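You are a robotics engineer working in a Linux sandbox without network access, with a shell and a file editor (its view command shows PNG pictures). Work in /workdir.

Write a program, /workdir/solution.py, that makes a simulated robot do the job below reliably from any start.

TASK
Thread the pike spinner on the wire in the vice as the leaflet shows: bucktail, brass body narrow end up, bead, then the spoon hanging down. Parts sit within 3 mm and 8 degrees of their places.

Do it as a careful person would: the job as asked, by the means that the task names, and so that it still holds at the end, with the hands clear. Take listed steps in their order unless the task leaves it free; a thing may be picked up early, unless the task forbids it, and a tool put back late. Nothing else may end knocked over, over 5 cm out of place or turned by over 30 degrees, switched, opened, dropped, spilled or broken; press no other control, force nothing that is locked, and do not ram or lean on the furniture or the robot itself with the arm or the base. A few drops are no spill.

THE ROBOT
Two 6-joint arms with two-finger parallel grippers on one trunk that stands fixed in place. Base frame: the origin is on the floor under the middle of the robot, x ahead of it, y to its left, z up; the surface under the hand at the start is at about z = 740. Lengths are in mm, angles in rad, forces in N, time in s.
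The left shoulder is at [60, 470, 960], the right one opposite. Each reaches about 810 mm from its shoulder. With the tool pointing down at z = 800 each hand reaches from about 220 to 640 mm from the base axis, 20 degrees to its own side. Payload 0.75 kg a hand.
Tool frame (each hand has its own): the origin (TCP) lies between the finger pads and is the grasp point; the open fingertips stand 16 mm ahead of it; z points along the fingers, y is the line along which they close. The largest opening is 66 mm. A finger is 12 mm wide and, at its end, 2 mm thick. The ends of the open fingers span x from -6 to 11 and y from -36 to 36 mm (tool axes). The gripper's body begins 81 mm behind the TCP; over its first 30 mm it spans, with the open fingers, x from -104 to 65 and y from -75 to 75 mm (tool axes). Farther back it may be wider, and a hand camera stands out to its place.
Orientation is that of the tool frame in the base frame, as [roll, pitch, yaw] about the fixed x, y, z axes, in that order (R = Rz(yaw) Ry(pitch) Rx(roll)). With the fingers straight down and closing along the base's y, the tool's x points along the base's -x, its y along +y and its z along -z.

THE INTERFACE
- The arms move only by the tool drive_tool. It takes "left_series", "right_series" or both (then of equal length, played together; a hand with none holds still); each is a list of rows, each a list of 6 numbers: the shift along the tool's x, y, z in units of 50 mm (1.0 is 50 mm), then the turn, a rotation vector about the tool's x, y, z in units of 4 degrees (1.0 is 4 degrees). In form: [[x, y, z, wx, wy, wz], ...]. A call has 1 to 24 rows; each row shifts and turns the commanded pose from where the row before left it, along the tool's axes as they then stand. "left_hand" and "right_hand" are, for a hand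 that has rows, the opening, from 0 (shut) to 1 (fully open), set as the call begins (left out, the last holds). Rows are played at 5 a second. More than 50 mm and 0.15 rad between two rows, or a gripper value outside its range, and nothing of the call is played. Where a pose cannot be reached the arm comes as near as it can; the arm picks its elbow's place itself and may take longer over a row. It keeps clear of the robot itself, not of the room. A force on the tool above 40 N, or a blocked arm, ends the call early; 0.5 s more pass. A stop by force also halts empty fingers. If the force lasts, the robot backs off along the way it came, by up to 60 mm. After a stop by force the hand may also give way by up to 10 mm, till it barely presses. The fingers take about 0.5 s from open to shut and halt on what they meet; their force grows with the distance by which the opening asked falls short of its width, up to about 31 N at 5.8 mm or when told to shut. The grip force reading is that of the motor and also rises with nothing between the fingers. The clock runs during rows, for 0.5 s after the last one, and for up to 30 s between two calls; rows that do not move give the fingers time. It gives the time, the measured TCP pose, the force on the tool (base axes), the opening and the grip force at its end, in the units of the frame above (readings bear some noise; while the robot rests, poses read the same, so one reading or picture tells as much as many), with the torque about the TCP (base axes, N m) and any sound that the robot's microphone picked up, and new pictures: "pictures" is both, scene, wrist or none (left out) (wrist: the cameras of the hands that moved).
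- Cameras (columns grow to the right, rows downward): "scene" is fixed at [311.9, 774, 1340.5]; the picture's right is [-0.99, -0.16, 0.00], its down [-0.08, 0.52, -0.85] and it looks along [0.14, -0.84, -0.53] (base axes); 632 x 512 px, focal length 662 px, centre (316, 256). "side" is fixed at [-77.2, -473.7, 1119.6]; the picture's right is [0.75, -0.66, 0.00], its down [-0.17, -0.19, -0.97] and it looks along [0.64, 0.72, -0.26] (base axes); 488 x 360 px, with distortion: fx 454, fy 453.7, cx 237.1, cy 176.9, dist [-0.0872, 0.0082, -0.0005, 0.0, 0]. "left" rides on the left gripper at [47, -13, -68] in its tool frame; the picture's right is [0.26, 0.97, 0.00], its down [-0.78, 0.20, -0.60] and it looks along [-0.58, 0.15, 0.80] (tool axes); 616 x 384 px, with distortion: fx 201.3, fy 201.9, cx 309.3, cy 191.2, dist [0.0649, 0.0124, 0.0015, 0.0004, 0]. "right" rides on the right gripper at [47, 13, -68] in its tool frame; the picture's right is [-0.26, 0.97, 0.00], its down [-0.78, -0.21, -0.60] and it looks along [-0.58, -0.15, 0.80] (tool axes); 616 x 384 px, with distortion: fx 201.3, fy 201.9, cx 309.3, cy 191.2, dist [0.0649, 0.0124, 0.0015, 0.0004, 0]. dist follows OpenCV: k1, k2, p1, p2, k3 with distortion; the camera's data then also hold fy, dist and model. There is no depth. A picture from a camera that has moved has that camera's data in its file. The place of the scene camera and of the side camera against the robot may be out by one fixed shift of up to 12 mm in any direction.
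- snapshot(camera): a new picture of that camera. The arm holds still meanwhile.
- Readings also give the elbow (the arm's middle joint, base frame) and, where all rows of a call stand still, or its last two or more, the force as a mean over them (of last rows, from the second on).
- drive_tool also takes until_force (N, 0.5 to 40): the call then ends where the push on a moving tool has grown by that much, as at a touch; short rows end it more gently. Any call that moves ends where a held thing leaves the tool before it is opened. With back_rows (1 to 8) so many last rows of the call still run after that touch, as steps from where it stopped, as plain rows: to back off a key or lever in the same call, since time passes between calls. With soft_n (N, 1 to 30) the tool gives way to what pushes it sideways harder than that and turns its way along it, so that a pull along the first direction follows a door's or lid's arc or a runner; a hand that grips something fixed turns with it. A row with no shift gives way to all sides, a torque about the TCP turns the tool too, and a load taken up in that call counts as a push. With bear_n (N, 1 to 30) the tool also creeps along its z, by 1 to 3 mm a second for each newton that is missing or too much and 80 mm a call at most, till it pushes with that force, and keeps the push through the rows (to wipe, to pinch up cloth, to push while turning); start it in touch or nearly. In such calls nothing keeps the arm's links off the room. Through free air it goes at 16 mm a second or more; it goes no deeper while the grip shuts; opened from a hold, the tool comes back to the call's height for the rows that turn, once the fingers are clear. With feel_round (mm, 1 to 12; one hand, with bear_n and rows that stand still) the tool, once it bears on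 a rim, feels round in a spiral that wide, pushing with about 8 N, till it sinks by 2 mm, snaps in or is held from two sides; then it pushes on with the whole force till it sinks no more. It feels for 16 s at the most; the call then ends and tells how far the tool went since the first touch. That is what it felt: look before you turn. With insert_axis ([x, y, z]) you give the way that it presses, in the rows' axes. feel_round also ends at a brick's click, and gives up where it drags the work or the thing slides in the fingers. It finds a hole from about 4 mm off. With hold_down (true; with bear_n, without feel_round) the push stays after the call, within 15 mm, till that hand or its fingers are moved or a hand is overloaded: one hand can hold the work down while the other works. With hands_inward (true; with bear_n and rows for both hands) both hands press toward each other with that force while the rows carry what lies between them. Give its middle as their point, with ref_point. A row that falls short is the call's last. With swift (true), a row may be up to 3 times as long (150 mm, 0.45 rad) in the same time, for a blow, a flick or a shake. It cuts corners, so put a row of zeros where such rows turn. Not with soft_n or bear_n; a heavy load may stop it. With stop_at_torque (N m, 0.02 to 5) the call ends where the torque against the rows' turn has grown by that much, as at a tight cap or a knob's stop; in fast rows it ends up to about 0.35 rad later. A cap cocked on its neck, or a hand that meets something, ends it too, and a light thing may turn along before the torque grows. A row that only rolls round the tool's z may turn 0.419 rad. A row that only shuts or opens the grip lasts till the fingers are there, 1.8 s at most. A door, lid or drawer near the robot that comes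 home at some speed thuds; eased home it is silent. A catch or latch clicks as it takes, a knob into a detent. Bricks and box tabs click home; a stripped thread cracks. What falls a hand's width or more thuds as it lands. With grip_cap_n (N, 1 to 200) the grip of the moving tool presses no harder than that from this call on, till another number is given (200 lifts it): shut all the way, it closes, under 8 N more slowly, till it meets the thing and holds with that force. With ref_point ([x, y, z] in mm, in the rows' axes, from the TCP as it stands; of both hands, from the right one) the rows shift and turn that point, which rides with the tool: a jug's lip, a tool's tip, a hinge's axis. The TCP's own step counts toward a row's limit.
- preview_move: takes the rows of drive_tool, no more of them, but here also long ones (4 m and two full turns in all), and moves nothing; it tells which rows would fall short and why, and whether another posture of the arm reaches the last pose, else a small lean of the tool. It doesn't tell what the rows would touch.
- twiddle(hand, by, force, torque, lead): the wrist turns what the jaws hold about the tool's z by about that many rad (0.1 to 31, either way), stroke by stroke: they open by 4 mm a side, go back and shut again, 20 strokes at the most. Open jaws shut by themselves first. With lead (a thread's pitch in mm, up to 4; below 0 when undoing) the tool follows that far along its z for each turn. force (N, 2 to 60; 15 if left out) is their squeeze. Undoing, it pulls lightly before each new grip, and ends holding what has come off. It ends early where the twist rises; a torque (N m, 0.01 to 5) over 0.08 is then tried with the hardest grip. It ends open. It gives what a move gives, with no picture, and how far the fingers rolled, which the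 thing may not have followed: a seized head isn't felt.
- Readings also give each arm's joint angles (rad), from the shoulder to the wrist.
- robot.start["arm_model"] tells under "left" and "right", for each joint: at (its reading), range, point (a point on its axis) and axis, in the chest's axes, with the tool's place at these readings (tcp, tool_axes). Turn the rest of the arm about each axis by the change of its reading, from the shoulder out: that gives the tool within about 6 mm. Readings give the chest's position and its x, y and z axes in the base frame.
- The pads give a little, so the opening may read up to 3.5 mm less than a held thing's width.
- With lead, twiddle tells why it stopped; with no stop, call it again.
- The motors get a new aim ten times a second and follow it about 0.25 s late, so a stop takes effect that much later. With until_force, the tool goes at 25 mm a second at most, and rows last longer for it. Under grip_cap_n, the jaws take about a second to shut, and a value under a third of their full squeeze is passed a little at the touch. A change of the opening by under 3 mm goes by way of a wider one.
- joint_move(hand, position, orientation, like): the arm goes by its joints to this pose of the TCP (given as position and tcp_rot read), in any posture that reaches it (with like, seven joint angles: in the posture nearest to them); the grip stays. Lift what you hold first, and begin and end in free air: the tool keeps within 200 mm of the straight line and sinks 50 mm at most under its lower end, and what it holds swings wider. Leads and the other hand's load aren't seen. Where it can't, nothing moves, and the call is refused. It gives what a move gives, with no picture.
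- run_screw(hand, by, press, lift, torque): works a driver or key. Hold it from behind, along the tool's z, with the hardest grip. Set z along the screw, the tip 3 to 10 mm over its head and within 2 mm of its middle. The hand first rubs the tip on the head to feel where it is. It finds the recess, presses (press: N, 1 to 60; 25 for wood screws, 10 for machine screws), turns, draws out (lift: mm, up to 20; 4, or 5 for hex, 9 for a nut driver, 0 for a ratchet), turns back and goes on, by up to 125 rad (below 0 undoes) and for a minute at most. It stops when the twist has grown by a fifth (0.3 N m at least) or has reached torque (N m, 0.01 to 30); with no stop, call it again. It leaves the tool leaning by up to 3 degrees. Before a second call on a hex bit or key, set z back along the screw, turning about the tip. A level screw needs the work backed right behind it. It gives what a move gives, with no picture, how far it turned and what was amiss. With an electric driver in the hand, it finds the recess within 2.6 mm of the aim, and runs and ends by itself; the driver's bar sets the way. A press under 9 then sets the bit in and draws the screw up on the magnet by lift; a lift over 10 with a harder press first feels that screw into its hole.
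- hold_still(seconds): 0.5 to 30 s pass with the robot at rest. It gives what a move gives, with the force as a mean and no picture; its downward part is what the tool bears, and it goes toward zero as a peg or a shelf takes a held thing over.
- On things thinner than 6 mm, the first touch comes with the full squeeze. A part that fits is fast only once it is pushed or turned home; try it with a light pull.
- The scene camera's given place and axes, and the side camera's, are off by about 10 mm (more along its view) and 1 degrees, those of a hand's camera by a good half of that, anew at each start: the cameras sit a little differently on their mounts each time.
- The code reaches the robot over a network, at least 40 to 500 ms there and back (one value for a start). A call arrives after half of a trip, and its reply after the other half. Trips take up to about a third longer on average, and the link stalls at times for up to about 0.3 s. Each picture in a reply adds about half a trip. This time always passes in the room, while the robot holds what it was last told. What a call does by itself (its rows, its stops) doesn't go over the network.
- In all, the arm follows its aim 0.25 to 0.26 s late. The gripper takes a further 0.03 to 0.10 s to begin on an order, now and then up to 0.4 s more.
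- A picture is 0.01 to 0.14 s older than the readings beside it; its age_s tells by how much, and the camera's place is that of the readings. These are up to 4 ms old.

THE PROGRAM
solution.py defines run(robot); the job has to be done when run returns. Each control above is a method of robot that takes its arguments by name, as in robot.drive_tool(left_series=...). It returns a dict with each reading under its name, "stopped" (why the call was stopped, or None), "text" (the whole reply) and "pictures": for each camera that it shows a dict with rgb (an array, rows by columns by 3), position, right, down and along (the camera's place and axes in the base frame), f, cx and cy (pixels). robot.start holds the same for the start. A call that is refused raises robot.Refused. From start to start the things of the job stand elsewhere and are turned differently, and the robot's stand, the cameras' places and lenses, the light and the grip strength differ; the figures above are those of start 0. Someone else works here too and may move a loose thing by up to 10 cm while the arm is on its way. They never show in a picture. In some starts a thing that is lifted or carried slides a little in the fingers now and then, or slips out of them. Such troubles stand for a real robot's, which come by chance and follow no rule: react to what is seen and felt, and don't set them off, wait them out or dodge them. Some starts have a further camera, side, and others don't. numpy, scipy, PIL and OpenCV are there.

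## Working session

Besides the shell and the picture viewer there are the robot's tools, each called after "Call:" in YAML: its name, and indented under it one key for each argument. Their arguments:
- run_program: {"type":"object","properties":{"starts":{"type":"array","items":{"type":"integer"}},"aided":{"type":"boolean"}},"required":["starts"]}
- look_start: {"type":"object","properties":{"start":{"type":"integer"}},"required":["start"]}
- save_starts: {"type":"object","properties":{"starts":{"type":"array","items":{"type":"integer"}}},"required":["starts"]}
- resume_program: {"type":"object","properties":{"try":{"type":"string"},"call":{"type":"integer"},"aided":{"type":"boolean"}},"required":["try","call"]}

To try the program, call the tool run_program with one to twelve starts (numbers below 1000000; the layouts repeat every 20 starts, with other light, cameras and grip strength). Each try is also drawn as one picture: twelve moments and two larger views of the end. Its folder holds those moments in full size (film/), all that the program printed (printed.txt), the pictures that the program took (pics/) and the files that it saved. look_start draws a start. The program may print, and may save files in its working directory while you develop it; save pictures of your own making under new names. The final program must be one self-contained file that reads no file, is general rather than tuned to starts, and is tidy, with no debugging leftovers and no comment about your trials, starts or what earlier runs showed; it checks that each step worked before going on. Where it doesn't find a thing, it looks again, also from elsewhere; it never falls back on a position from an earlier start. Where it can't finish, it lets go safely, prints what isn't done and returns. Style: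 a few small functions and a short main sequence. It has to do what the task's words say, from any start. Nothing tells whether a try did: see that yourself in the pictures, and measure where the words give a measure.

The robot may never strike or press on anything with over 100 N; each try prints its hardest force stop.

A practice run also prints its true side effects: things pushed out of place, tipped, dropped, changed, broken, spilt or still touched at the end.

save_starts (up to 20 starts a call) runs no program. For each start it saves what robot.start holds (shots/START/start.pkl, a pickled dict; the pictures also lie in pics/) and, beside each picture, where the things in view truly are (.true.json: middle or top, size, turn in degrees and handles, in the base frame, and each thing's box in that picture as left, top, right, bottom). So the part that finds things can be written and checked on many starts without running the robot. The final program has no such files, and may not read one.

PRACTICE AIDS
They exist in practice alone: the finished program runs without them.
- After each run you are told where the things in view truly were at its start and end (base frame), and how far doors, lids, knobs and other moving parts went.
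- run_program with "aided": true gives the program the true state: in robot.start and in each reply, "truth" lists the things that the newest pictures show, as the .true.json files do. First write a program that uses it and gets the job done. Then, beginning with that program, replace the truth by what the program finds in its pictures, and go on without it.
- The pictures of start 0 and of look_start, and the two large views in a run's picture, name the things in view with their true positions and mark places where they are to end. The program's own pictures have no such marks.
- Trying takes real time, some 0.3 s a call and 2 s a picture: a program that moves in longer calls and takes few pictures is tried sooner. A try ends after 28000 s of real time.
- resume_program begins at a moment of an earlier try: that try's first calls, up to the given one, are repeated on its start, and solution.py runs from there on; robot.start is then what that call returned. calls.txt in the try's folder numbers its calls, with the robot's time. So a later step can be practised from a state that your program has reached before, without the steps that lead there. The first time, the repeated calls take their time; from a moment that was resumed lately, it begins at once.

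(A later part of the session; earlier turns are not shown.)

```bash
cd /workdir/runs/003_start4; ls . pics film; head -c 7000 printed.txt; head -20 calls.txt
```

```text
.:
calls.txt
film
film.png
pics
printed.txt
solution.py

film:
00_0s.png
01_3s.png
02_10s.png
03_12s.png
04_18s.png
05_23s.png
06_35s.png
07_40s.png
08_46s.png
09_53s.png
10_60s.png
11_64s.png

pics:
000_left.json
000_left.png
000_right.json
000_right.png
000_scene.json
000_scene.png
000_side.json
000_side.png
001_left.json
001_left.png
001_scene.json
001_scene.png
003_left.json
003_left.png
004_left.json
004_left.png
007_left.json
007_left.png
007_scene.json
007_scene.png
043_left.json
043_left.png
045_left.json
045_left.png
048_left.json
048_left.png
049_right.json
049_right.png
051_right.json
051_right.png
052_right.json
052_right.png
053_right.json
053_right.png
/workdir/runs/003_start4 ['.link', 'solution.py', 'printed.txt', 'pics'] ['Refused', 'start']
[{'name': 'yellow bucktail', 'centre': [532.0, 301.0, 760.0], 'size': [22.0, 21.0, 40.0], 'yaw': 135.0, 'tilt': 0, 'foot_top_z': [740.0, 780.0]}, {'name': 'brass spinner body', 'centre': [621.0, 72.0, 764.0], 'size': [15.0, 14.0, 28.0], 'yaw': 40.0, 'tilt': 0, 'foot_top_z': [750.0, 778.0]}, {'name': 'red bead', 'centre': [457.0, -153.0, 757.0], 'size': [16.0, 15.0, 14.0], 'yaw': 59.0, 'tilt': 0, 'foot_top_z': [750.0, 764.0]}, {'name': 'spinner spoon', 'centre': [447.0, 88.0, 758.0], 'size': [23.0, 26.0, 55.0], 'yaw': -71.0, 'tilt': 107, 'foot_top_z': [737.0, 780.0]}, {'name': 'spinner vice', 'centre': [520.0, 50.0, 846.0], 'size': [90.0, 90.0, 192.0], 'yaw': -90.0, 'tilt': 0, 'foot_top_z': [750.0, 942.0]}, {'name': 'spinner board', 'centre': [520.0, 50.0, 779.0], 'size': [420.0, 220.0, 78.0], 'yaw': -90.0, 'tilt': 0, 'foot_top_z': [740.0, 818.0]},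 {'name': 'pike spinner leaflet', 'centre': [765.0, 32.0, 873.0], 'size': [420.0, 193.0, 265.0], 'yaw': -95.0, 'tilt': 0, 'foot_top_z': [740.0, 1005.0]}]
left t 2.8 err [ 0.7 -4.1  6.9] [ 0.01 -0.71 -0.19] [0.1, -1.1, 1.8] None
time: 2.8
left_position: [400.7, 135.9, 906.9]
left_tcp_rot: [3.129, 0.794, 2.344]
left_ft_force: [0.1, -1.1, 1.8]
left_wrist_torque: [0.02, 0.06, 0.0]
left_grip_width: 66.1
left_gripper_force: 0.2
left_joint angles: [0.773, 0.171, 0.0, 2.122, 0.122, 0.054, -0.14]
left_elbow: [138.7, 391.9, 1244.4]
right_position: [333.3, -115.6, 1037.1]
right_tcp_rot: [-3.126, -0.014, -3.136]
right_ft_force: [-0.5, -1.1, 0.1]
right_wrist_torque: [-0.01, 0.03, 0.0]
right_grip_width: 65.6
right_gripper_force: 0.1
right_joint angles: [0.915, 0.325, 0.0, 1.208, 0.002, 1.63, 0.908]
right_elbow: [150.6, -349.2, 1226.3]
left joints allow a turn about the tool's z of: [2.967, -3.84]
chest position: [-0.0, -0.1, 960.0]
chest axes: [[1.0, 0.0, 0.0], [0.0, 1.0, 0.0], [0.0, 0.0, 1.0]]
dict_keys(['stopped', 'text', 'time', 'left_position', 'left_tcp_rot', 'left_ft_force', 'left_wrist_torque', 'left_grip_width', 'left_gripper_force', 'left_joint angles', 'left_elbow', 'right_position', 'right_tcp_rot', 'right_ft_force', 'right_wrist_torque', 'right_grip_width', 'right_gripper_force', 'right_joint angles', 'right_elbow', "left joints allow a turn about the tool's z of", 'chest position', 'chest axes', 'truth', 'pictures'])
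{'stopped': None, 'text': 'left hand would fall short: row 1 (row 1: joint 2 at its end (1 is at the shoulder); short by 103.0 mm and 0.0 rad; no clear posture reaches the last pose from here)', 'left hand would fall short': 'row 1 (row 1: joint 2 at its end (1 is at the shoulder); short by 103.0 mm and 0.0 rad; no clear posture reaches the last pose from here)', 'truth': [{'name': 'yellow bucktail', 'centre': [532.0, 301.0, 760.0], 'size': [22.0, 21.0, 40.0], 'yaw': 135.0, 'tilt': 0, 'foot_top_z': [740.0, 780.0]}, {'name': 'brass spinner body', 'centre': [621.0, 72.0, 764.0], 'size': [15.0, 14.0, 28.0], 'yaw': 40.0, 'tilt': 0, 'foot_top_z': [750.0, 778.0]}, {'name': 'red bead', 'centre': [457.0, -153.0, 757.0], 'size': [16.0, 15.0, 14.0], 'yaw': 59.0, 'tilt': 0, 'foot_top_z': [750.0, 764.0]}, {'name': 'spinner spoon', 'centre': [447.0, 88.0, 758.0], 'size': [23.0, 26.0, 55.0], 'yaw': -71.0, 'tilt': 107, 'foot_top_z': [737.0, 780.0]}, {'name': 'spinner vice', 'centre': [520.0, 50.0, 846.0], 'size': [90.0, 90.0, 192.0], 'yaw': -90.0, 'tilt': 0, 'foot_top_z': [750.0, 942.0]}, {'name': 'spinner board', 'centre': [520.0, 50.0, 779.0], 'size': [420.0, 220.0, 78.0], 'yaw': -90.0, 'tilt': 0, 'foot_top_z': [740.0, 818.0]}, {'name': 'pike spinner leaflet', 'centre': [765.0, 32.0, 873.0], 'size': [420.0, 193.0, 265.0], 'yaw': -95.0, 'tilt': 0, 'foot_top_z': [740.0, 1005.0]}], 'pictures': {}}
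left t 5.4 err [-1.1  3.2  3. ] [0.55 0.05 0.16] [-3.5, 2.4, 2.0] None
left t 7.3 err [0.6 2.6 2.7] [ 0.3  -0.13  0.44] [-3.3, 3.9, 0.7] None
left t 9.6 err [-0.8 -1.9 -2.5] [0.57 0.19 0.25] [3.7, -3.1, -1.4] None
left t 11.8 err [-2.1 -2.3 -0.7] [ 1.01  0.13 -0.21] [-4.1, 2.2, 1.2] None
left t 13.2 err [-1.5 -2.5 -0.3] [ 0.73 -0.09 -0.21] [-2.4, 2.8, 1.3] None
left t 14.3 err [-1.4 -2.1  0. ] [ 0.5   0.01 -0.03] [-2.2, 2.9, 1.4] None
left t 15.4 err [-1.7 -2.1  0.1] [ 0.5  -0.    0.02] [-3.6, 1.1, 1.7] None
left t 16.5 err [-2.1 -2.1  0.2] [ 0.5  -0.02  0.02] [-3.3, 2.5, 1.1] None
left t 17.6 err [-2.5 -2.2  0.3] [ 0.5  -0.03  0.08] [-3.7, 1.7, 1.4] None
left t 18.7 err [-2.9 -2.4 -0.3] [0.67 0.08 0.02] [-3.0, 3.2, 1.1] None
left t 19.9 err [-2.5 -2.6  1.1] [ 0.61 -0.11 -0.03] [-4.4, 2.7, 2.1] None
left t 21.0 err [-1.9 -1.9  0.1] [ 0.73 -0.05  0.02] [-3.0, 2.5, 1.3] None
left t 22.1 err [-1.1 -1.9  0.2] [ 0.67 -0.06  0.02] [-2.5, 0.6, 0.3] None
left t 23.3 err [-0.3 -1.6  0.4] [ 0.62 -0.03  0.14] [-2.2, 1.8, 0.2] None
left t 24.4 err [ 0.3 -1.6  0.5] [ 0.62 -0.04  0.14] [-1.7, 0.4, 1.7] None
left t 25.5 err [ 1.  -1.5  0.5] [ 0.62 -0.02  0.19] [0.1, 0.3, 1.2] None
left t 26.7 err [ 1.5 -1.5  0.5] [ 0.62 -0.02  0.08] [-0.4, 0.2, 0.2] None
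left t 27.8 err [ 2.  -1.4  0.5] [ 0.62 -0.02  0.08] [0.2, -1.7, -0.5] None
left t 28.9 err [ 2.6 -1.2  0.6] [ 0.5  -0.    0.19] [2.6, -1.9, -1.4] None
left t 29.9 err [ 2.6 -0.7 -0.3] [0.49 0.11 0.37] [2.5, -2.9, -0.1] None
left t 31.0 err [ 2.9 -0.1 -0.8] [0.35 0.17 0.42] [2.6, -2.1, -1.4] None
left t 32.1 err [ 3.3  0.  -0.9] [0.35 0.17 0.42] [3.3, -1.8, -0.1] None
left t 33.2 err [ 3.5  0.6 -1.6] [0.36 0.35 0.6 ] [3.6, -2.0, -1.5] None
left t 34.3 err [ 3.7  0.6 -1.8] [0.35 0.36 0.59] [2.4, -2.4, -1.7] None
left t 35.6 err [ 3.5  0.6 -2.9] [0.36 0.36 0.54] [2.4, -2.2, -1.6] None
left t 36.6 err [ 3.3  0.7 -3.8] [0.4  0.4  0.48] [3.1, -2.0, -2.7] None
left t 37.7 err [ 3.2  0.7 -5.3] [0.5  0.54 0.53] [2.7, -2.0, -2.5] None
left t 38.9 err [ 3.   0.7 -6.4] [0.5  0.53 0.59] [4.6, -2.6, -3.0] None
left t 40.0 err [ 2.9  0.7 -8.2] [0.67 0.69 0.53] [1.6, -1.5, -2.9] None
left t 41.2 err [ 2.8  0.7 -9.1] [0.76 0.77 0.47] [2.5, -2.4, -3.7] None
left t 42.2 err [ 2.8  0.4 -9.1] [0.76 0.76 0.48] [2.0, -0.6, -4.5] None
left t 43.3 err [ 2.7  0.3 -7.8] [0.68 0.59 0.48] [2.6, -2.3, -3.5] None
time: 46.2
left_position: [500.5, 70.3, 950.5]
left_tcp_rot: [3.056, 1.555, 2.278]
left_ft_force: [2.6, -2.5, -3.6]
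left_mean force: [2.64, -2.2, -3.1]
left_wrist_torque: [-0.06, -0.03, 0.04]
left_grip_width: 66.1
left_gripper_force: 0.1
left_joint angles: [0.716, 0.541, 0.0, 1.916, -0.08, -0.873, 0.049]
left_elbow: [215.9, 334.8, 1183.2]
right_position: [333.5, -115.5, 1037.3]
right_tcp_rot: [-3.126, -0.012, -3.137]
right_ft_force: [-0.6, -0.3, -0.7]
right_mean force: [-0.23, -0.37, -0.27]
right_wrist_torque: [0.01, 0.0, -0.04]
right_grip_width: 65.6
right_gripper_force: 0.1
right_joint angles: [0.915, 0.325, 0.0, 1.208, 0.0, 1.63, 0.908]
right_elbow: [151.7, -352.4, 1224.1]
chest position: [-0.0, -0.1, 960.0]
chest axes: [[1.0, 0.0, 0.0], [0.0, 1.0, 0.0], [0.0, 0.0, 1.0]]
left t 47.9 err [ 0.2 -2.   6. ] [0.21 0.18 0.14] [-0.8,1 2.8 s drive_tool
2 3.6 s preview_move
3 5.4 s drive_tool
4 7.3 s drive_tool
5 9.6 s drive_tool
6 11.8 s drive_tool
7 13.2 s drive_tool
8 14.3 s drive_tool
9 15.4 s drive_tool
10 16.5 s drive_tool
11 17.6 s drive_tool
12 18.7 s drive_tool
13 19.9 s drive_tool
14 21.0 s drive_tool
15 22.1 s drive_tool
16 23.3 s drive_tool
17 24.4 s drive_tool
18 25.5 s drive_tool
19 26.7 s drive_tool
20 27.8 s drive_tool
```

View /workdir/runs/003_start4/film.png

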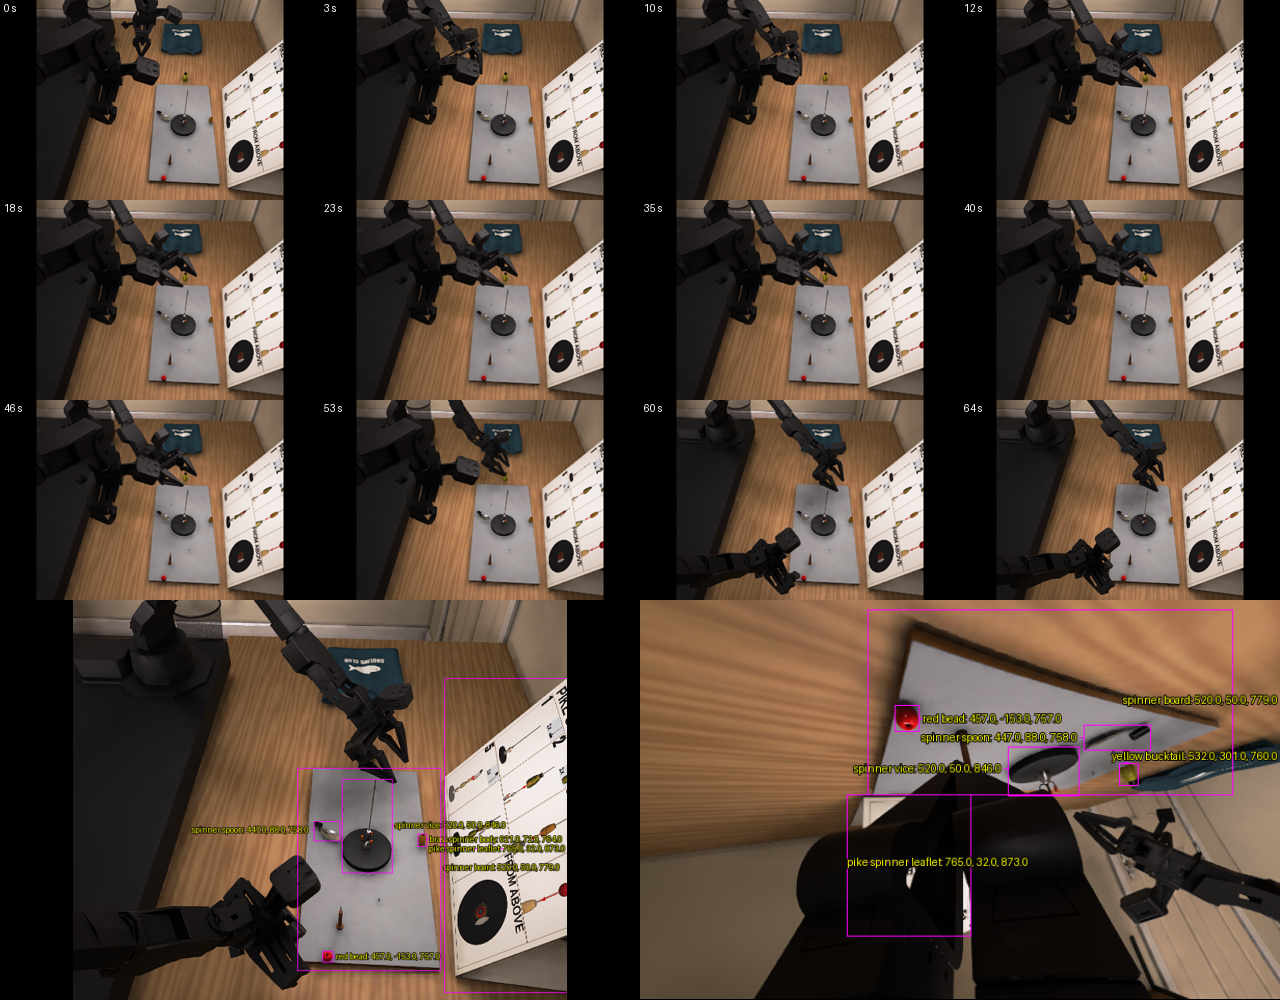

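```bash
cd /workdir; cat > dev/m.py <<'EOF'
import sys,cv2,numpy as np
# montage: out cols scale files...
out,cols,sc=sys.argv[1],int(sys.argv[2]),float(sys.argv[3])
ims=[]
for f in sys.argv[4:]:
    im=cv2.imread(f); im=cv2.resize(im,None,fx=sc,fy=sc,interpolation=cv2.INTER_CUBIC if sc>1 else cv2.INTER_AREA)
    cv2.putText(im,f.split('/')[-1][:-4],(4,16),0,.55,(0,255,0),1); ims.append(im)
H=max(i.shape[0] for i in ims);W=max(i.shape[1] for i in ims)
ims=[cv2.copyMakeBorder(i,0,H-i.shape[0],0,W-i.shape[1],0) for i in ims]
while len(ims)%cols: ims.append(np.zeros_like(ims[0]))
cv2.imwrite(out,np.vstack([np.hstack(ims[i:i+cols]) for i in range(0,len(ims),cols)]))
EOF
p=runs/003_start4/pics; python3 dev/m.py v/a.png 2 1.5 $p/003_left.png $p/004_left.png $p/007_left.png $p/043_left.png $p/045_left.png $p/051_right.png; ls -la runs/003_start4/.link
```

```text
ls: cannot access 'runs/003_start4/.link': No such file or directory
```

View /workdir/v/a.png

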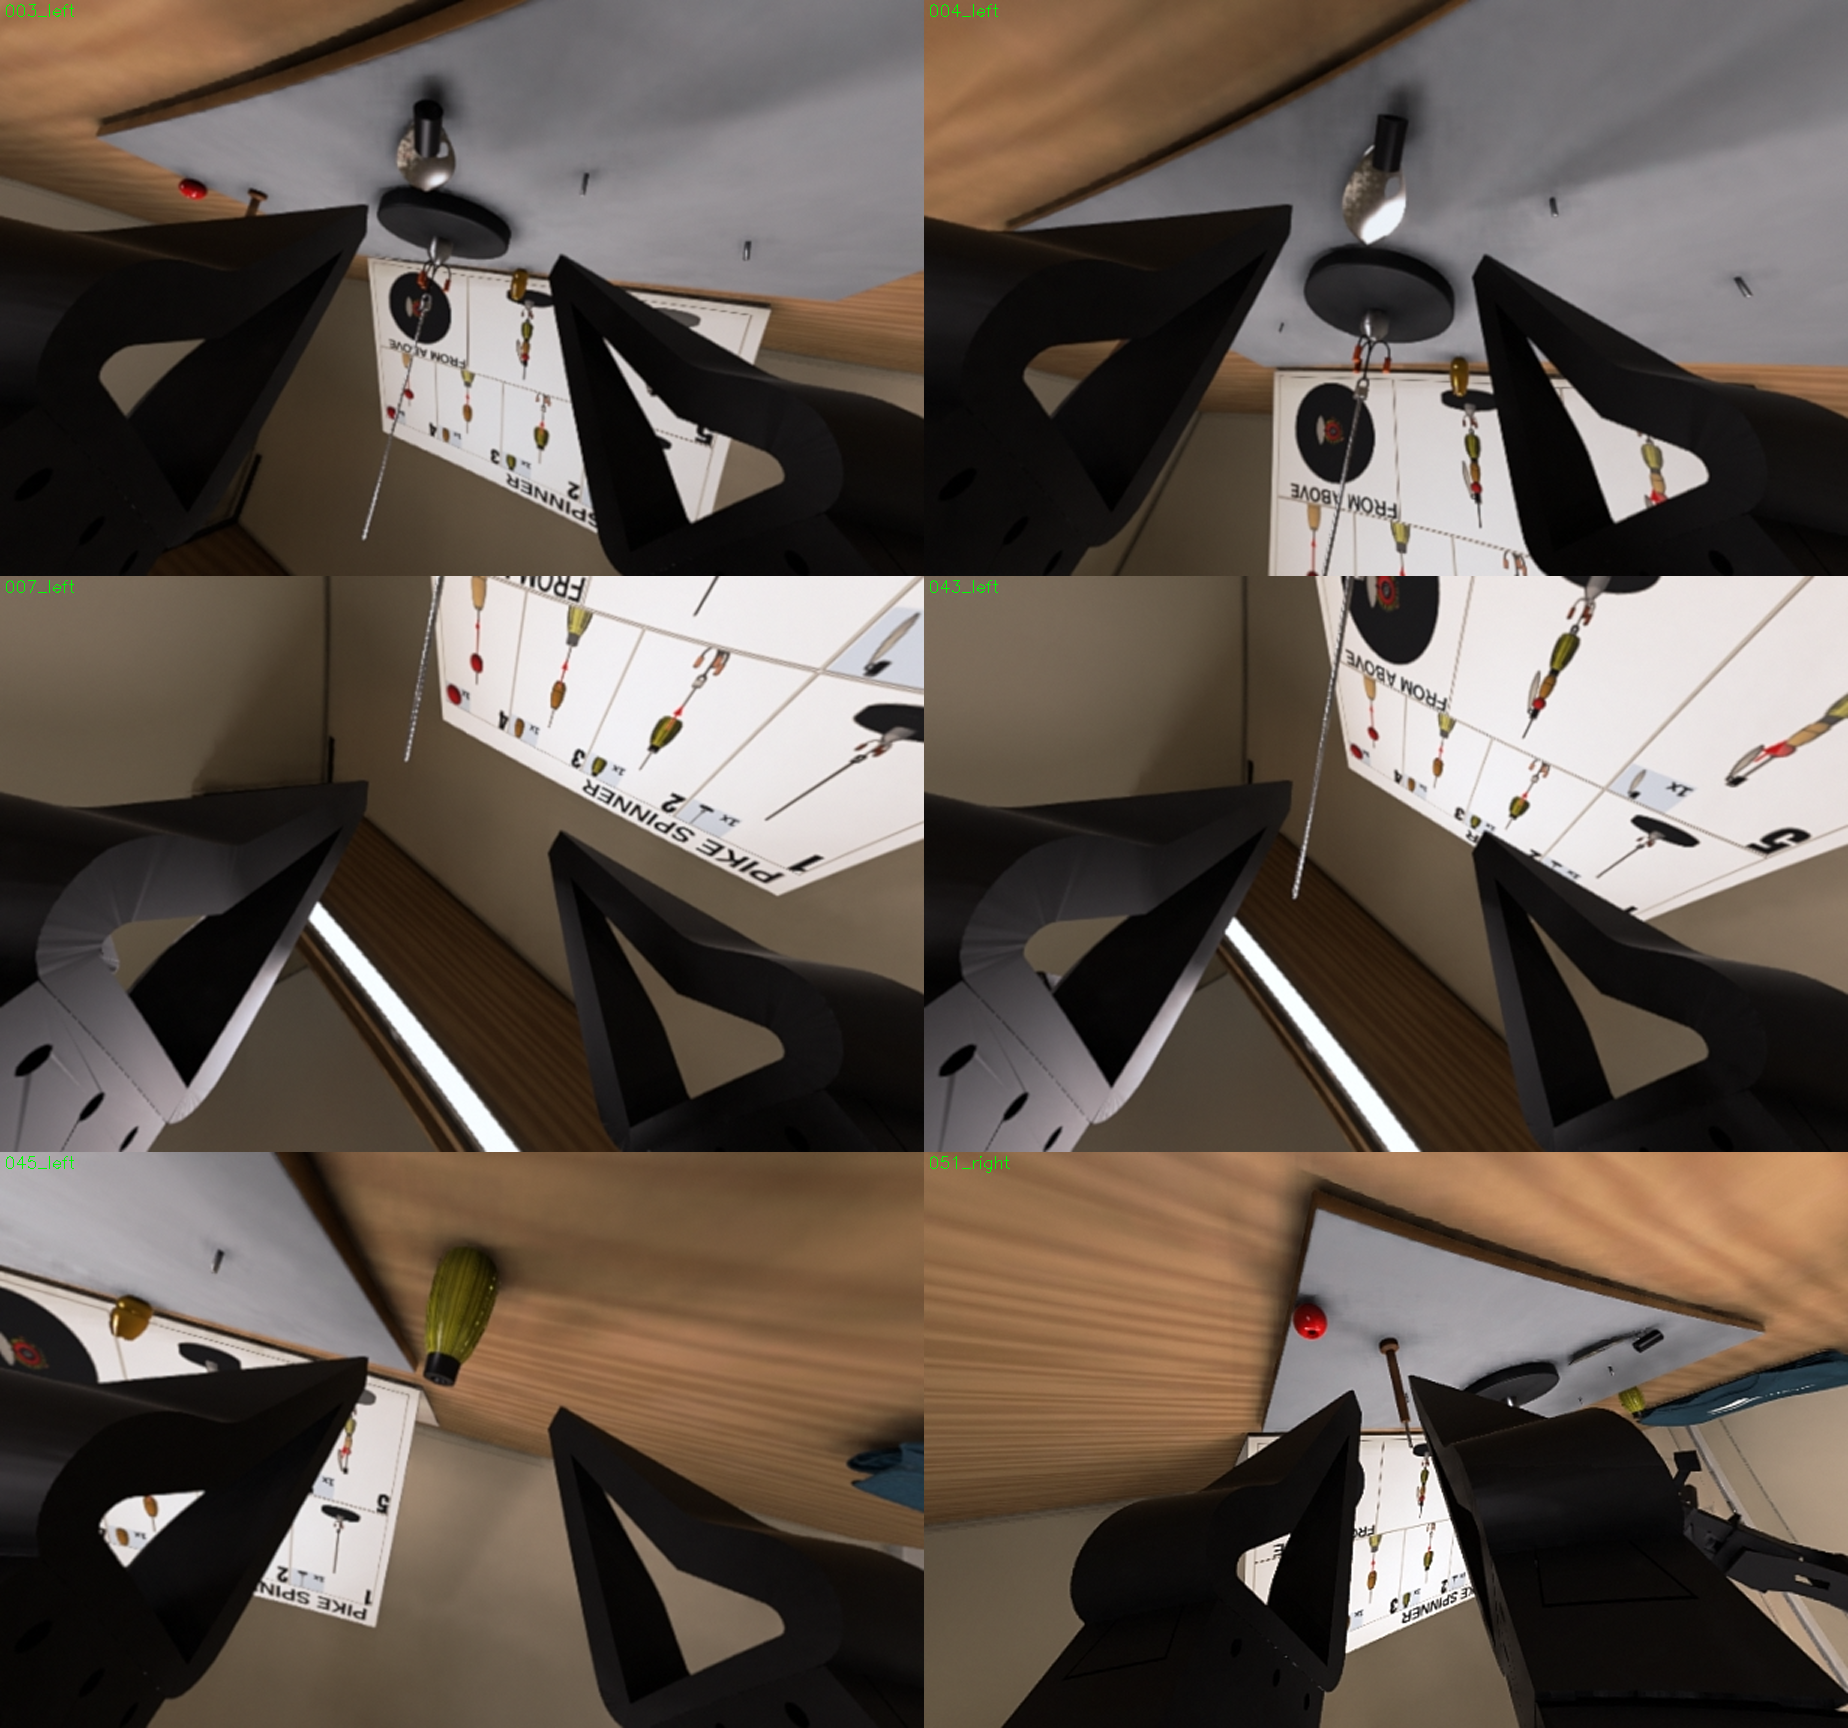

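```bash
cd /workdir; cat > dev/kin.py <<'EOF'
import numpy as np
from scipy.spatial.transform import Rotation as Rot
np.set_printoptions(precision=2, suppress=True, linewidth=170)
UP,FORE,HAND,BENT=305.9,300.0,199.8,0.1974
def rz(a): c,s=np.cos(a),np.sin(a); return np.array([[c,-s,0],[s,c,0],[0,0,1.]])
def ry(a): c,s=np.cos(a),np.sin(a); return np.array([[c,0,s],[0,1.,0],[-s,0,c]])
def sgn(h): return 1 if h=='right' else -1
def fk(h,q):
    s=sgn(h); S=np.array([60,-470*s,960.])
    A=rz(s*q[0]); F=A@ry(q[1]+q[2]); R=F@rz(s*q[3])@ry(q[4])@rz(s*q[5])
    return S+(A@ry(q[1]+BENT))[:,2]*UP+F[:,2]*FORE+R[:,2]*HAND,R
def ik(h,p,R,near=None):
    s=sgn(h); w=np.array(p)-R[:,2]*HAND-[60,-470*s,960.]
    d=np.linalg.norm(w)
    if d>UP+FORE-1: return None
    a=np.arctan2(np.hypot(w[0],w[1]),w[2])
    u=a-np.arccos((d*d+UP**2-FORE**2)/(2*d*UP)); f=a+np.arccos((d*d-UP**2+FORE**2)/(2*d*FORE))
    az=np.arctan2(w[1],w[0]); M=(rz(az)@ry(f)).T@R
    sols=[]
    for k in(1,-1):
        q5=np.arctan2(k*M[1,2],k*M[0,2]); q6=k*np.arccos(np.clip(M[2,2],-1,1))
        N=(rz(q5)@ry(q6)).T@M; q7=np.arctan2(N[1,0],N[0,0])
        sols.append(np.array([s*az,u-BENT,f-u+BENT,s*q5,q6,s*q7]))
    if near is None: return min(sols,key=lambda q:abs(q[3]))
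    return min(sols,key=lambda q:np.abs(q-near).sum())
def pose(r,h): return np.array(r[h+'_position']), Rot.from_euler('xyz',r[h+'_tcp_rot']).as_matrix()
def joints(r,h): return np.delete(r[h+'_joint angles'],2)
def toolR(az,th,roll=0): return rz(np.radians(az))@ry(np.pi-np.radians(th))@rz(np.radians(roll))
def row(a,b):
    return list(a[1].T@(b[0]-a[0])/50)+list(np.degrees(Rot.from_matrix(a[1].T@b[1]).as_rotvec())/4)
EOF
python3 -c "
import sys; sys.path.insert(0,'dev')
from kin import *
import pickle
for s in range(0,20,3):
    d=pickle.load(open(f'shots/{s}/start.pkl','rb'))
    for h in('left','right'):
        m=d['arm_model'][h]; q=np.delete(m['at'],2); p,R=fk(h,q)
        P=np.array(m['point'])
        print(p-m['tcp']-[0,0,960],np.abs(R-np.array(m['tool_axes']).T).max().round(4),(ik(h,*pose(d,h))-q)*1000,(joints(d,h)-q)*1000, np.linalg.norm(P[3]-P[1]).round(1),np.linalg.norm(P[5]-P[3]).round(1),np.linalg.norm(P[5]-m['tcp']).round(1))
"
cat > solution.py <<'EOF'
import sys; sys.path.insert(0,'/workdir/dev')
from kin import *
import pickle
def run(robot):
    h='left'; log=[]
    p,R=np.array([480,90,990.]),toolR(-42,45)
    q0=ik(h,p,R); print(q0)
    r=robot.joint_move(hand=h,position=list(p),orientation=list(Rot.from_matrix(R).as_euler('xyz')),like=list(np.insert(q0,2,0)))
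    print(r['text'])
    c=[q0.copy()]
    def go(qs,tag):
        rows=[]
        for q in qs: rows.append(row(fk(h,c[0]),fk(h,q))); c[0]=q.copy()
        r=robot.drive_tool(left_series=rows)
        log.append((tag,c[0].copy(),joints(r,h),pose(r,h),r[h+'_ft_force'],r['time']))
        return r
    seq=np.r_[np.arange(1,16),np.arange(14,-16,-1),np.arange(-14,1)]*0.002
    for x in seq:
        r=go([q0+x],'slow'); print(round(x*1000),(joints(r,h)-q0)*1000)
    for amp in(0.03,0.02,0.015):
      for rep in(1,2):
        for t in range(3):
            off=np.random.uniform(-.005,.005,6)
            n=22//rep
            r=go([q0+off+amp*(1-i/n)*(-1)**i for i in range(n) for _ in range(rep)]+[q0+off],'dither')
            print('dither',amp,rep,(joints(r,h)-q0-off)*1000,pose(r,h)[0]-fk(h,q0+off)[0])
    pickle.dump(log,open('log.pkl','wb'))
EOF
```

```text
[ 0.37 -0.1  -0.11] 0.0008 [-0.02 -2.06  2.46  0.13 -1.9   1.47] [ 0.47 -1.18 -0.97  0.52  0.21  0.61] 305.8 300.0 199.7
[ 0.17  0.36 -0.2 ] 0.0009 [ 0.58 -2.26  2.75 -1.47 -1.38  0.94] [-1.29 -0.33 -0.59  0.    0.59  0.  ] 305.8 300.0 199.8
[ 0.12 -0.43 -0.19] 0.0008 [ 0.05 -0.58 -0.15 -0.84  1.36  1.7 ] [-0.2  -0.5   0.09  0.6  -0.52  0.12] 305.8 300.1 199.8
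[ 0.19  0.33 -0.14] 0.0009 [ 0.05 -2.08  2.34 -0.8  -1.65  0.83] [-0.34 -0.46 -0.37  0.43 -0.1  -0.93] 305.9 300.0 199.7
[ 0.33 -0.16 -0.03] 0.0009 [-1.19 -2.06  2.41  0.7  -1.32  0.19] [ 0.58 -0.76 -0.38  0.78  0.12 -0.45] 305.8 300.0 199.7
[ 0.08  0.17 -0.39] 0.0008 [ 0.73 -0.77  0.14 -0.92 -0.16  1.02] [ 1.    0.44  0.37  0.78 -0.93 -1.01] 305.8 300.0 199.8
[ 0.17 -0.31 -0.24] 0.0009 [-0.04 -1.92  1.95 -0.14 -0.25  1.21] [-0.31  0.03  0.82  0.   -0.14  0.66] 305.9 300.0 199.8
[ 0.13  0.35 -0.25] 0.0008 [-0.1  -1.98  2.48 -0.49 -1.38  0.33] [ 0.01 -0.58 -0.26 -0.52  1.13 -0.88] 305.8 300.0 199.7
[ 0.21 -0.32 -0.15] 0.0007 [-0.14 -1.33  1.75 -0.21 -0.06  1.6 ] [ 0.66  1.25  0.7   0.43 -0.93  0.33] 305.8 299.9 199.8
[ 0.14  0.39 -0.23] 0.0009 [ 0.54 -1.82  1.96 -0.85 -1.06  0.51] [ 0.27  0.19  0.31  0.95 -0.49  0.95] 305.8 300.0 199.8
[ 0.33 -0.11 -0.17] 0.0008 [ 0.61 -2.    2.28 -0.71 -1.72  1.64] [ 0.97 -0.42  0.57 -0.78 -0.56 -0.76] 305.8 300.0 199.7
[ 0.07  0.38 -0.29] 0.0009 [ 0.14 -1.06  0.97 -0.89 -0.57  0.31] [-1.27  0.56 -0.51 -0.17 -0.05 -0.33] 305.9 300.0 199.7
[ 0.11 -0.35 -0.34] 0.0009 [ 0.03 -1.11  1.05 -0.22  0.82  1.08] [ 0.83 -0.54  0.45  0.03 -0.37  0.46] 305.9 299.9 199.8
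[ 0.35  0.11 -0.2 ] 0.0009 [-0.82 -2.58  2.49 -0.06 -0.27  0.51] [ 0.46 -0.58  1.04 -0.6   0.53 -0.58] 305.9 300.0 199.7
```

Call:
run_program:
  starts: [4]

```text
start 4: the program crashed; ended at 70 s after 62 calls; force stops 0; side effects: none; picture: runs/004_start4/film.png
truly, at the start (base frame, mm): yellow bucktail middle [532.0, 301.0, 760.0], turned 135.0 degrees; brass spinner body middle [621.0, 72.0, 764.0], turned 40.0 degrees; red bead middle [457.0, -153.0, 757.0], turned 59.0 degrees; spinner spoon middle [447.0, 88.0, 758.0], turned -71.0 degrees; spinner vice middle [520.0, 50.0, 846.0], turned -90.0 degrees; spinner board middle [520.0, 50.0, 779.0], turned -90.0 degrees; pike spinner leaflet middle [765.0, 32.0, 873.0], turned -95.0 degrees
truly, at the end (base frame, mm): yellow bucktail middle [532.0, 301.0, 760.0], turned 135.0 degrees; brass spinner body middle [621.0, 72.0, 764.0], turned 40.0 degrees; red bead middle [457.0, -153.0, 757.0], turned 59.0 degrees; spinner spoon middle [447.0, 88.0, 758.0], turned -71.0 degrees; spinner vice middle [520.0, 50.0, 846.0], turned -90.0 degrees; spinner board middle [520.0, 50.0, 779.0], turned -90.0 degrees; pike spinner leaflet middle [765.0, 32.0, 873.0], turned -95.0 degrees
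3 24.01 14.02]
16 [20.76 40.19 29.6  15.23 17.01 16.02]
14 [17.76 40.19 29.6  21.23 19.01 10.02]
12 [13.76 40.19 29.6  28.23 19.01  0.02]
10 [13.76 40.19 24.6   5.23 21.01 19.02]
8 [13.76 39.19 22.6   2.23 19.01 19.02]
6 [10.76 37.19 22.6  10.23 10.01  9.02]
4 [ 8.76 35.19 22.6  10.23  9.01  3.02]
2 [ 7.76 35.19 20.6   7.23  9.01  3.02]
0 [ 1.76 33.19 13.6   3.23  5.01 -4.98]
-2 [ 0.76 32.19 11.6   7.23  5.01 -8.98]
-4 [ -1.24  30.19  11.6    8.23   7.01 -15.98]
-6 [-3.24 26.19 10.6  -3.77  3.01 -8.98]
-8 [ -5.24  25.19   6.6   -4.77   0.01 -13.98]
-10 [ -6.24  23.19   4.6   -1.77   2.01 -16.98]
-12 [ -6.24  18.19   3.6  -13.77  -1.99  -8.98]
-14 [-10.24  18.19  -0.4   -3.77  -3.99 -20.98]
-16 [-12.24  16.19  -3.4   -8.77  -8.99 -22.98]
-18 [-12.24  16.19  -3.4  -20.77 -11.99 -15.98]
-20 [-15.24  14.19  -5.4  -11.77 -13.99 -25.98]
-22 [-15.24  12.19  -7.4  -25.77 -15.99 -18.98]
-24 [-17.24   7.19  -7.4  -27.77 -17.99 -18.98]
-26 [-22.24   7.19 -12.4  -24.77 -15.99 -25.98]
-28 [-24.24   7.19 -19.4  -20.77 -10.99 -30.98]
-30 [-24.24   4.19 -19.4  -32.77 -22.99 -27.98]
-28 [-24.24   4.19 -19.4  -22.77 -17.99 -34.98]
-26 [-24.24   4.19 -21.4  -27.77 -20.99 -25.98]
-24 [-24.24   4.19 -19.4  -25.77 -25.99 -25.98]
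-22 [-24.24   2.19 -17.4  -20.77 -24.99 -25.98]
-20 [-24.24   2.19 -14.4  -27.77 -20.99 -16.98]
-18 [-24.24   2.19 -12.4  -17.77 -15.99 -20.98]
-16 [-22.24   2.19  -9.4   -6.77 -11.99 -23.98]
-14 [-20.24   2.19  -9.4   -6.77 -13.99 -27.98]
-12 [-15.24   2.19  -7.4  -13.77 -13.99 -15.98]
-10 [-13.24   2.19  -5.4  -15.77  -1.99  -8.98]
-8 [-10.24   2.19  -5.4  -20.77  -4.99  -1.98]
-6 [-10.24   4.19  -0.4  -11.77  -6.99   0.02]
-4 [-8.24  5.19  1.6  -1.77 -3.99 -4.98]
-2 [-8.24 11.19  1.6   3.23 -1.99 -6.98]
0 [ -3.24  12.19   1.6  -13.77   0.01  10.02]
Traceback (most recent call last):
  File "solution.py", line 25, in run
    r=go([q0+off+amp*(1-i/n)*(-1)**i for i in range(n) for _ in range(rep)]+[q0+off],'dither')
  File "solution.py", line 14, in go
    r=robot.drive_tool(left_series=rows)
Refused: row 2 steps farther than a row can; nothing moved
```

```bash
cd /workdir/runs/004_start4; head -45 printed.txt
```

```text
[ 0.74  0.29  1.62 -0.01  0.45  0.01]
time: 2.1
left_position: [478.8, 90.3, 984.1]
left_tcp_rot: [3.141, 0.772, 2.408]
left_ft_force: [0.5, -0.8, 1.9]
left_wrist_torque: [0.05, 0.04, -0.04]
left_grip_width: 66.1
left_gripper_force: 0.2
left_joint angles: [0.738, 0.295, 0.0, 1.625, -0.009, 0.452, 0.009]
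left_elbow: [166.7, 371.9, 1229.4]
right_position: [333.3, -115.6, 1037.1]
right_tcp_rot: [-3.126, -0.014, -3.136]
right_ft_force: [-0.6, -1.1, 0.1]
right_wrist_torque: [-0.01, 0.03, 0.0]
right_grip_width: 65.6
right_gripper_force: 0.1
right_joint angles: [0.915, 0.325, 0.0, 1.208, 0.002, 1.63, 0.908]
right_elbow: [150.6, -349.2, 1226.3]
chest position: [-0.0, -0.1, 960.0]
chest axes: [[1.0, 0.0, 0.0], [0.0, 1.0, 0.0], [0.0, 0.0, 1.0]]
2 [ 1.76 11.19  3.6   0.23  5.01  5.02]
4 [ 1.76 14.19  4.6   3.23  7.01  5.02]
6 [ 1.76 18.19  6.6   3.23  3.01  7.02]
8 [ 3.76 19.19  8.6   2.23  9.01 12.02]
10 [ 3.76 19.19  8.6  15.23 12.01  5.02]
12 [ 7.76 21.19 18.6  12.23 10.01 10.02]
14 [12.76 23.19 18.6   7.23 14.01 19.02]
16 [13.76 25.19 20.6   7.23 21.01 21.02]
18 [17.76 25.19 24.6   3.23 19.01 30.02]
20 [17.76 26.19 25.6  17.23 22.01 19.02]
22 [17.76 30.19 25.6  19.23 29.01 19.02]
24 [20.76 30.19 27.6  17.23 24.01 24.02]
26 [20.76 35.19 29.6  17.23 26.01 26.02]
28 [24.76 39.19 29.6  14.23 31.01 33.02]
30 [24.76 40.19 29.6  24.23 31.01 35.02]
28 [26.76 40.19 31.6  28.23 35.01 33.02]
26 [26.76 40.19 31.6  29.23 28.01 23.02]
24 [26.76 42.19 31.6  22.23 29.01 21.02]
22 [26.76 42.19 31.6  21.23 33.01 21.02]
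20 [20.76 40.19 31.6  28.23 31.01 10.02]
18 [20.76 40.19 31.6  22.23 24.01 14.02]
16 [20.76 40.19 29.6  15.23 17.01 16.02]
14 [17.76 40.19 29.6  21.23 19.01 10.02]
12 [13.76 40.19 29.6  28.23 19.01  0.02]
10 [13.76 40.19 24.6   5.23 21.01 19.02]
```

```bash
cd /workdir; cat > solution.py <<'EOF'
import sys; sys.path.insert(0,'/workdir/dev')
from kin import *
import pickle
def run(robot):
    h='left'; log=[]
    np.set_printoptions(precision=1)
    p,R=np.array([480,90,990.]),toolR(-42,45)
    q0=ik(h,p,R); print(q0)
    r=robot.joint_move(hand=h,position=list(p),orientation=list(Rot.from_matrix(R).as_euler('xyz')),like=list(np.insert(q0,2,0)))
    c=[q0.copy()]
    def show(tag,r):
        print(tag,(joints(r,h)-c[0])*1000,pose(r,h)[0]-fk(h,c[0])[0],r[h+'_ft_force'])
    def go(qs,tag):
        rows=[]
        for q in qs: rows.append(row(fk(h,c[0]),fk(h,q))); c[0]=q.copy()
        r=robot.drive_tool(left_series=rows)
        show(tag,r)
        return r
    show('jm',r)
    for i in range(4): show('hold',robot.hold_still(seconds=1))
    for i in range(8): go([q0],'zero')
    for i in range(4): go([q0]*10,'zero10')
    for i in range(8): go([q0+[0,1e-4*(i%2),0,0,0,0]],'tiny')
    for amp in(0.02,0.012):
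      for rep in(1,2):
        for t in range(3):
            off=np.random.uniform(-.005,.005,6)
            n=22//rep
            r=go([q0+off+amp*np.array([.6,1,-1,0,1,0])*(1-i/n)*(-1)**i for i in range(n) for _ in range(rep)]+[q0+off],f'dither {amp} {rep}')
EOF
```

```text
(no output)
```

Call:
run_program:
  starts: [4]
  aided: true

```text
start 4: the program ran to its end; ended at 105 s after 37 calls; force stops 0; side effects: none; picture: runs/005_start4/film.png
truly, at the start (base frame, mm): yellow bucktail middle [532.0, 301.0, 760.0], turned 135.0 degrees; brass spinner body middle [621.0, 72.0, 764.0], turned 40.0 degrees; red bead middle [457.0, -153.0, 757.0], turned 59.0 degrees; spinner spoon middle [447.0, 88.0, 758.0], turned -71.0 degrees; spinner vice middle [520.0, 50.0, 846.0], turned -90.0 degrees; spinner board middle [520.0, 50.0, 779.0], turned -90.0 degrees; pike spinner leaflet middle [765.0, 32.0, 873.0], turned -95.0 degrees
truly, at the end (base frame, mm): yellow bucktail middle [532.0, 301.0, 760.0], turned 135.0 degrees; brass spinner body middle [621.0, 72.0, 764.0], turned 40.0 degrees; red bead middle [457.0, -153.0, 757.0], turned 59.0 degrees; spinner spoon middle [447.0, 88.0, 758.0], turned -71.0 degrees; spinner vice middle [520.0, 50.0, 846.0], turned -90.0 degrees; spinner board middle [520.0, 50.0, 779.0], turned -90.0 degrees; pike spinner leaflet middle [765.0, 32.0, 873.0], turned -95.0 degrees
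] [-0.3, 0.0, 0.6]
zero [ 1.8 11.2 -0.4 -8.8 14.  10. ] [-1.8  1.3 -8. ] [-0.6, -0.1, 1.3]
zero [ 1.8 11.2 -0.4 -8.8 14.  10. ] [-1.9  1.3 -8.2] [-0.5, 0.8, 1.7]
zero [ 1.8 11.2 -0.4 -8.8 14.  10. ] [-1.7  1.2 -8.5] [-0.5, 0.9, 1.7]
zero [ 1.8 12.2  1.6 -8.8 14.  10. ] [-1.7  1.3 -8.7] [-1.2, 1.6, 1.4]
zero [ 1.8 12.2  1.6 -8.8 14.  10. ] [-1.7  1.3 -8.8] [-1.1, -0.1, 1.0]
zero [ 1.8 12.2  1.6 -8.8 14.  10. ] [-1.7  1.3 -8.9] [-0.9, 0.2, 0.8]
zero [ 1.8 12.2  1.6 -8.8 14.  10. ] [-1.7  1.5 -9.2] [-1.5, 0.7, 1.5]
zero [ 1.8 12.2  1.6 -8.8 14.  10. ] [-1.7  1.5 -9.3] [0.0, 1.1, 1.4]
zero10 [ 1.8 12.2  1.6 -8.8 14.  10. ] [-1.7  1.5 -9.6] [-1.2, 0.7, 1.3]
zero10 [ 1.8 14.2  1.6 -8.8 14.  10. ] [ -1.8   1.6 -10. ] [-1.3, 0.2, 0.7]
zero10 [ 1.8 14.2  1.6 -8.8 14.  10. ] [ -1.8   1.6 -10.3] [-0.2, 1.5, 1.1]
zero10 [ 1.8 14.2  1.6 -8.8 14.  10. ] [ -1.8   1.6 -10.5] [-1.2, 1.2, -0.3]
tiny [ 1.8 14.2  1.6 -8.8 14.  10. ] [ -1.7   1.6 -10.6] [-1.2, 0.2, 0.5]
tiny [ 1.8 14.1  1.6 -8.8 14.  10. ] [ -1.7   1.6 -10.6] [-0.3, 0.4, -0.2]
tiny [ 1.8 14.2  1.6 -8.8 14.  10. ] [ -1.7   1.6 -10.8] [-1.2, 1.2, 0.2]
tiny [ 1.8 14.1  1.6 -8.8 14.  10. ] [ -1.6   1.6 -10.8] [-1.6, 1.0, 0.3]
tiny [ 1.8 14.2  1.6 -8.8 14.  10. ] [ -1.6   1.6 -10.9] [-0.4, 0.7, 0.2]
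tiny [ 1.8 16.1  1.6 -8.8 14.  10. ] [ -1.6   1.6 -10.9] [-0.8, 0.3, -0.1]
tiny [ 1.8 16.2  1.6 -8.8 12.  10. ] [ -1.7   1.5 -11.1] [0.4, -0.6, 0.0]
tiny [ 1.8 16.1  1.6 -8.8 14.   9. ] [ -1.7   1.4 -10.9] [-0.6, -1.1, -0.3]
dither 0.02 1 [ 0.  16.3 11.3 -1.5  0.1  0.7] [ -1.8   2.5 -14.3] [1.4, -0.9, 0.0]
dither 0.02 1 [-2.5 21.1 10.   2.2 -1.6 -5.1] [ -1.    2.1 -16.5] [0.3, -0.2, -0.2]
dither 0.02 1 [ 0.5 17.2 13.1 -3.1  3.5  1.7] [ -2.4   2.5 -15. ] [-0.2, 1.9, -0.6]
dither 0.02 2 [-0.1 15.5  9.4 -0.8  6.3 -2.7] [ -2.2   2.8 -14. ] [-2.3, 1.1, -0.6]
dither 0.02 2 [ -2.2  17.5  11.4  13.7  -0.6 -16.8] [ -1.9   2.1 -13.7] [-0.3, -0.6, 1.0]
dither 0.02 2 [-1.9 22.7  4.9 -6.2  6.5  2.4] [ -0.    3.3 -15.8] [3.0, -2.3, 0.3]
dither 0.012 1 [-0.8 27.9  3.7 -2.2 12.9  3.1] [ -1.2   2.  -18.2] [-0.7, 0.4, -1.5]
dither 0.012 1 [ 0.9 25.4  5.8 -8.7  2.9  6.8] [ -1.    1.2 -16.9] [1.3, -0.8, -0.2]
dither 0.012 1 [ 1.4 23.   9.3 -6.3  4.3  0.4] [ -2.4   2.1 -17.1] [0.7, 0.0, 0.2]
dither 0.012 2 [-1.1 24.   2.1  1.8  6.3 -2. ] [ -0.9   1.  -15.2] [0.3, 0.3, 0.1]
dither 0.012 2 [ 0.2 21.8  5.1 -0.9  9.   3.5] [ -1.8   1.2 -15. ] [0.8, -1.1, -0.3]
dither 0.012 2 [-0.4 21.9 14.5 -6.2  3.6  3.1] [ -2.8   3.1 -18.5] [-0.8, 1.5, -1.6]
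```

```bash
cd /workdir; cat > dev/cam.py <<'EOF'
import numpy as np, cv2
def camR(c): return np.array([c['right'],c['down'],c['along']]).T
def K(c): return np.array([[c['f'],0,c['cx']],[0,c.get('fy',c['f']),c['cy']],[0,0,1.]])
def proj(c,P):
    X=(np.atleast_2d(P)-c['position'])@camR(c)
    return cv2.projectPoints(X.astype(float),np.zeros(3),np.zeros(3),K(c),np.array(c.get('dist',np.zeros(5)),float))[0][:,0]
def ray(c,uv):
    x=cv2.undistortPoints(np.array(uv,float).reshape(-1,1,2),K(c),np.array(c.get('dist',np.zeros(5)),float))[:,0]
    d=np.c_[x,np.ones(len(x))]@camR(c).T
    return d/np.linalg.norm(d,axis=1)[:,None]
EOF
python3 -c "
import sys; sys.path.insert(0,'dev')
from kin import *; from cam import *
import pickle,json
np.set_printoptions(precision=1)
ims={'left':[],'right':[]}
for s in range(20):
    d=pickle.load(open(f'shots/{s}/start.pkl','rb'))
    for cn,c in d['pictures'].items():
        o=[]
        for t in json.load(open(f'shots/{s}/pics/000_{cn}.true.json'))['things']:
            if t['name'] in('red bead','brass spinner body','yellow bucktail'):
                b=t['box']; uv=[(b[0]+b[2])/2,(b[1]+b[3])/2]
                r=ray(c,uv)[0]; P=c['position']+r*(t['centre'][2]-c['position'][2])/r[2]
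                o.append((P-t['centre'])[:2])
        if s<10: print(s,cn,*o)
        if cn in ims:
            p,R=pose(d,cn)
            if s<4: print('    cam in tool',R.T@(c['position']-p),(R.T@camR(c)).T.round(3).tolist())
            im=c['rgb'][...,::-1].copy()
            for y in(-33,33):
                for x in(-6,11):
                    u=proj(c,p+R@[x,y,16])[0]; cv2.circle(im,tuple(int(v) for v in u),1,(0,255,0),-1)
            ims[cn].append(im[100:240,200:420])
cv2.imwrite('v/a.png',cv2.resize(np.vstack([np.hstack(ims[h][i*4:i*4+4]) for h in ims for i in range(3)]),None,fx=1.8,fy=1.8))
"
```

```text
0 scene [-10.3  37.6] [-12.3  44.3] [-13.5  31.3]Traceback (most recent call last):
  File "<string>", line 13, in <module>
    b=t['box']; uv=[(b[0]+b[2])/2,(b[1]+b[3])/2]
      ~^^^^^^^
KeyError: 'box'
```

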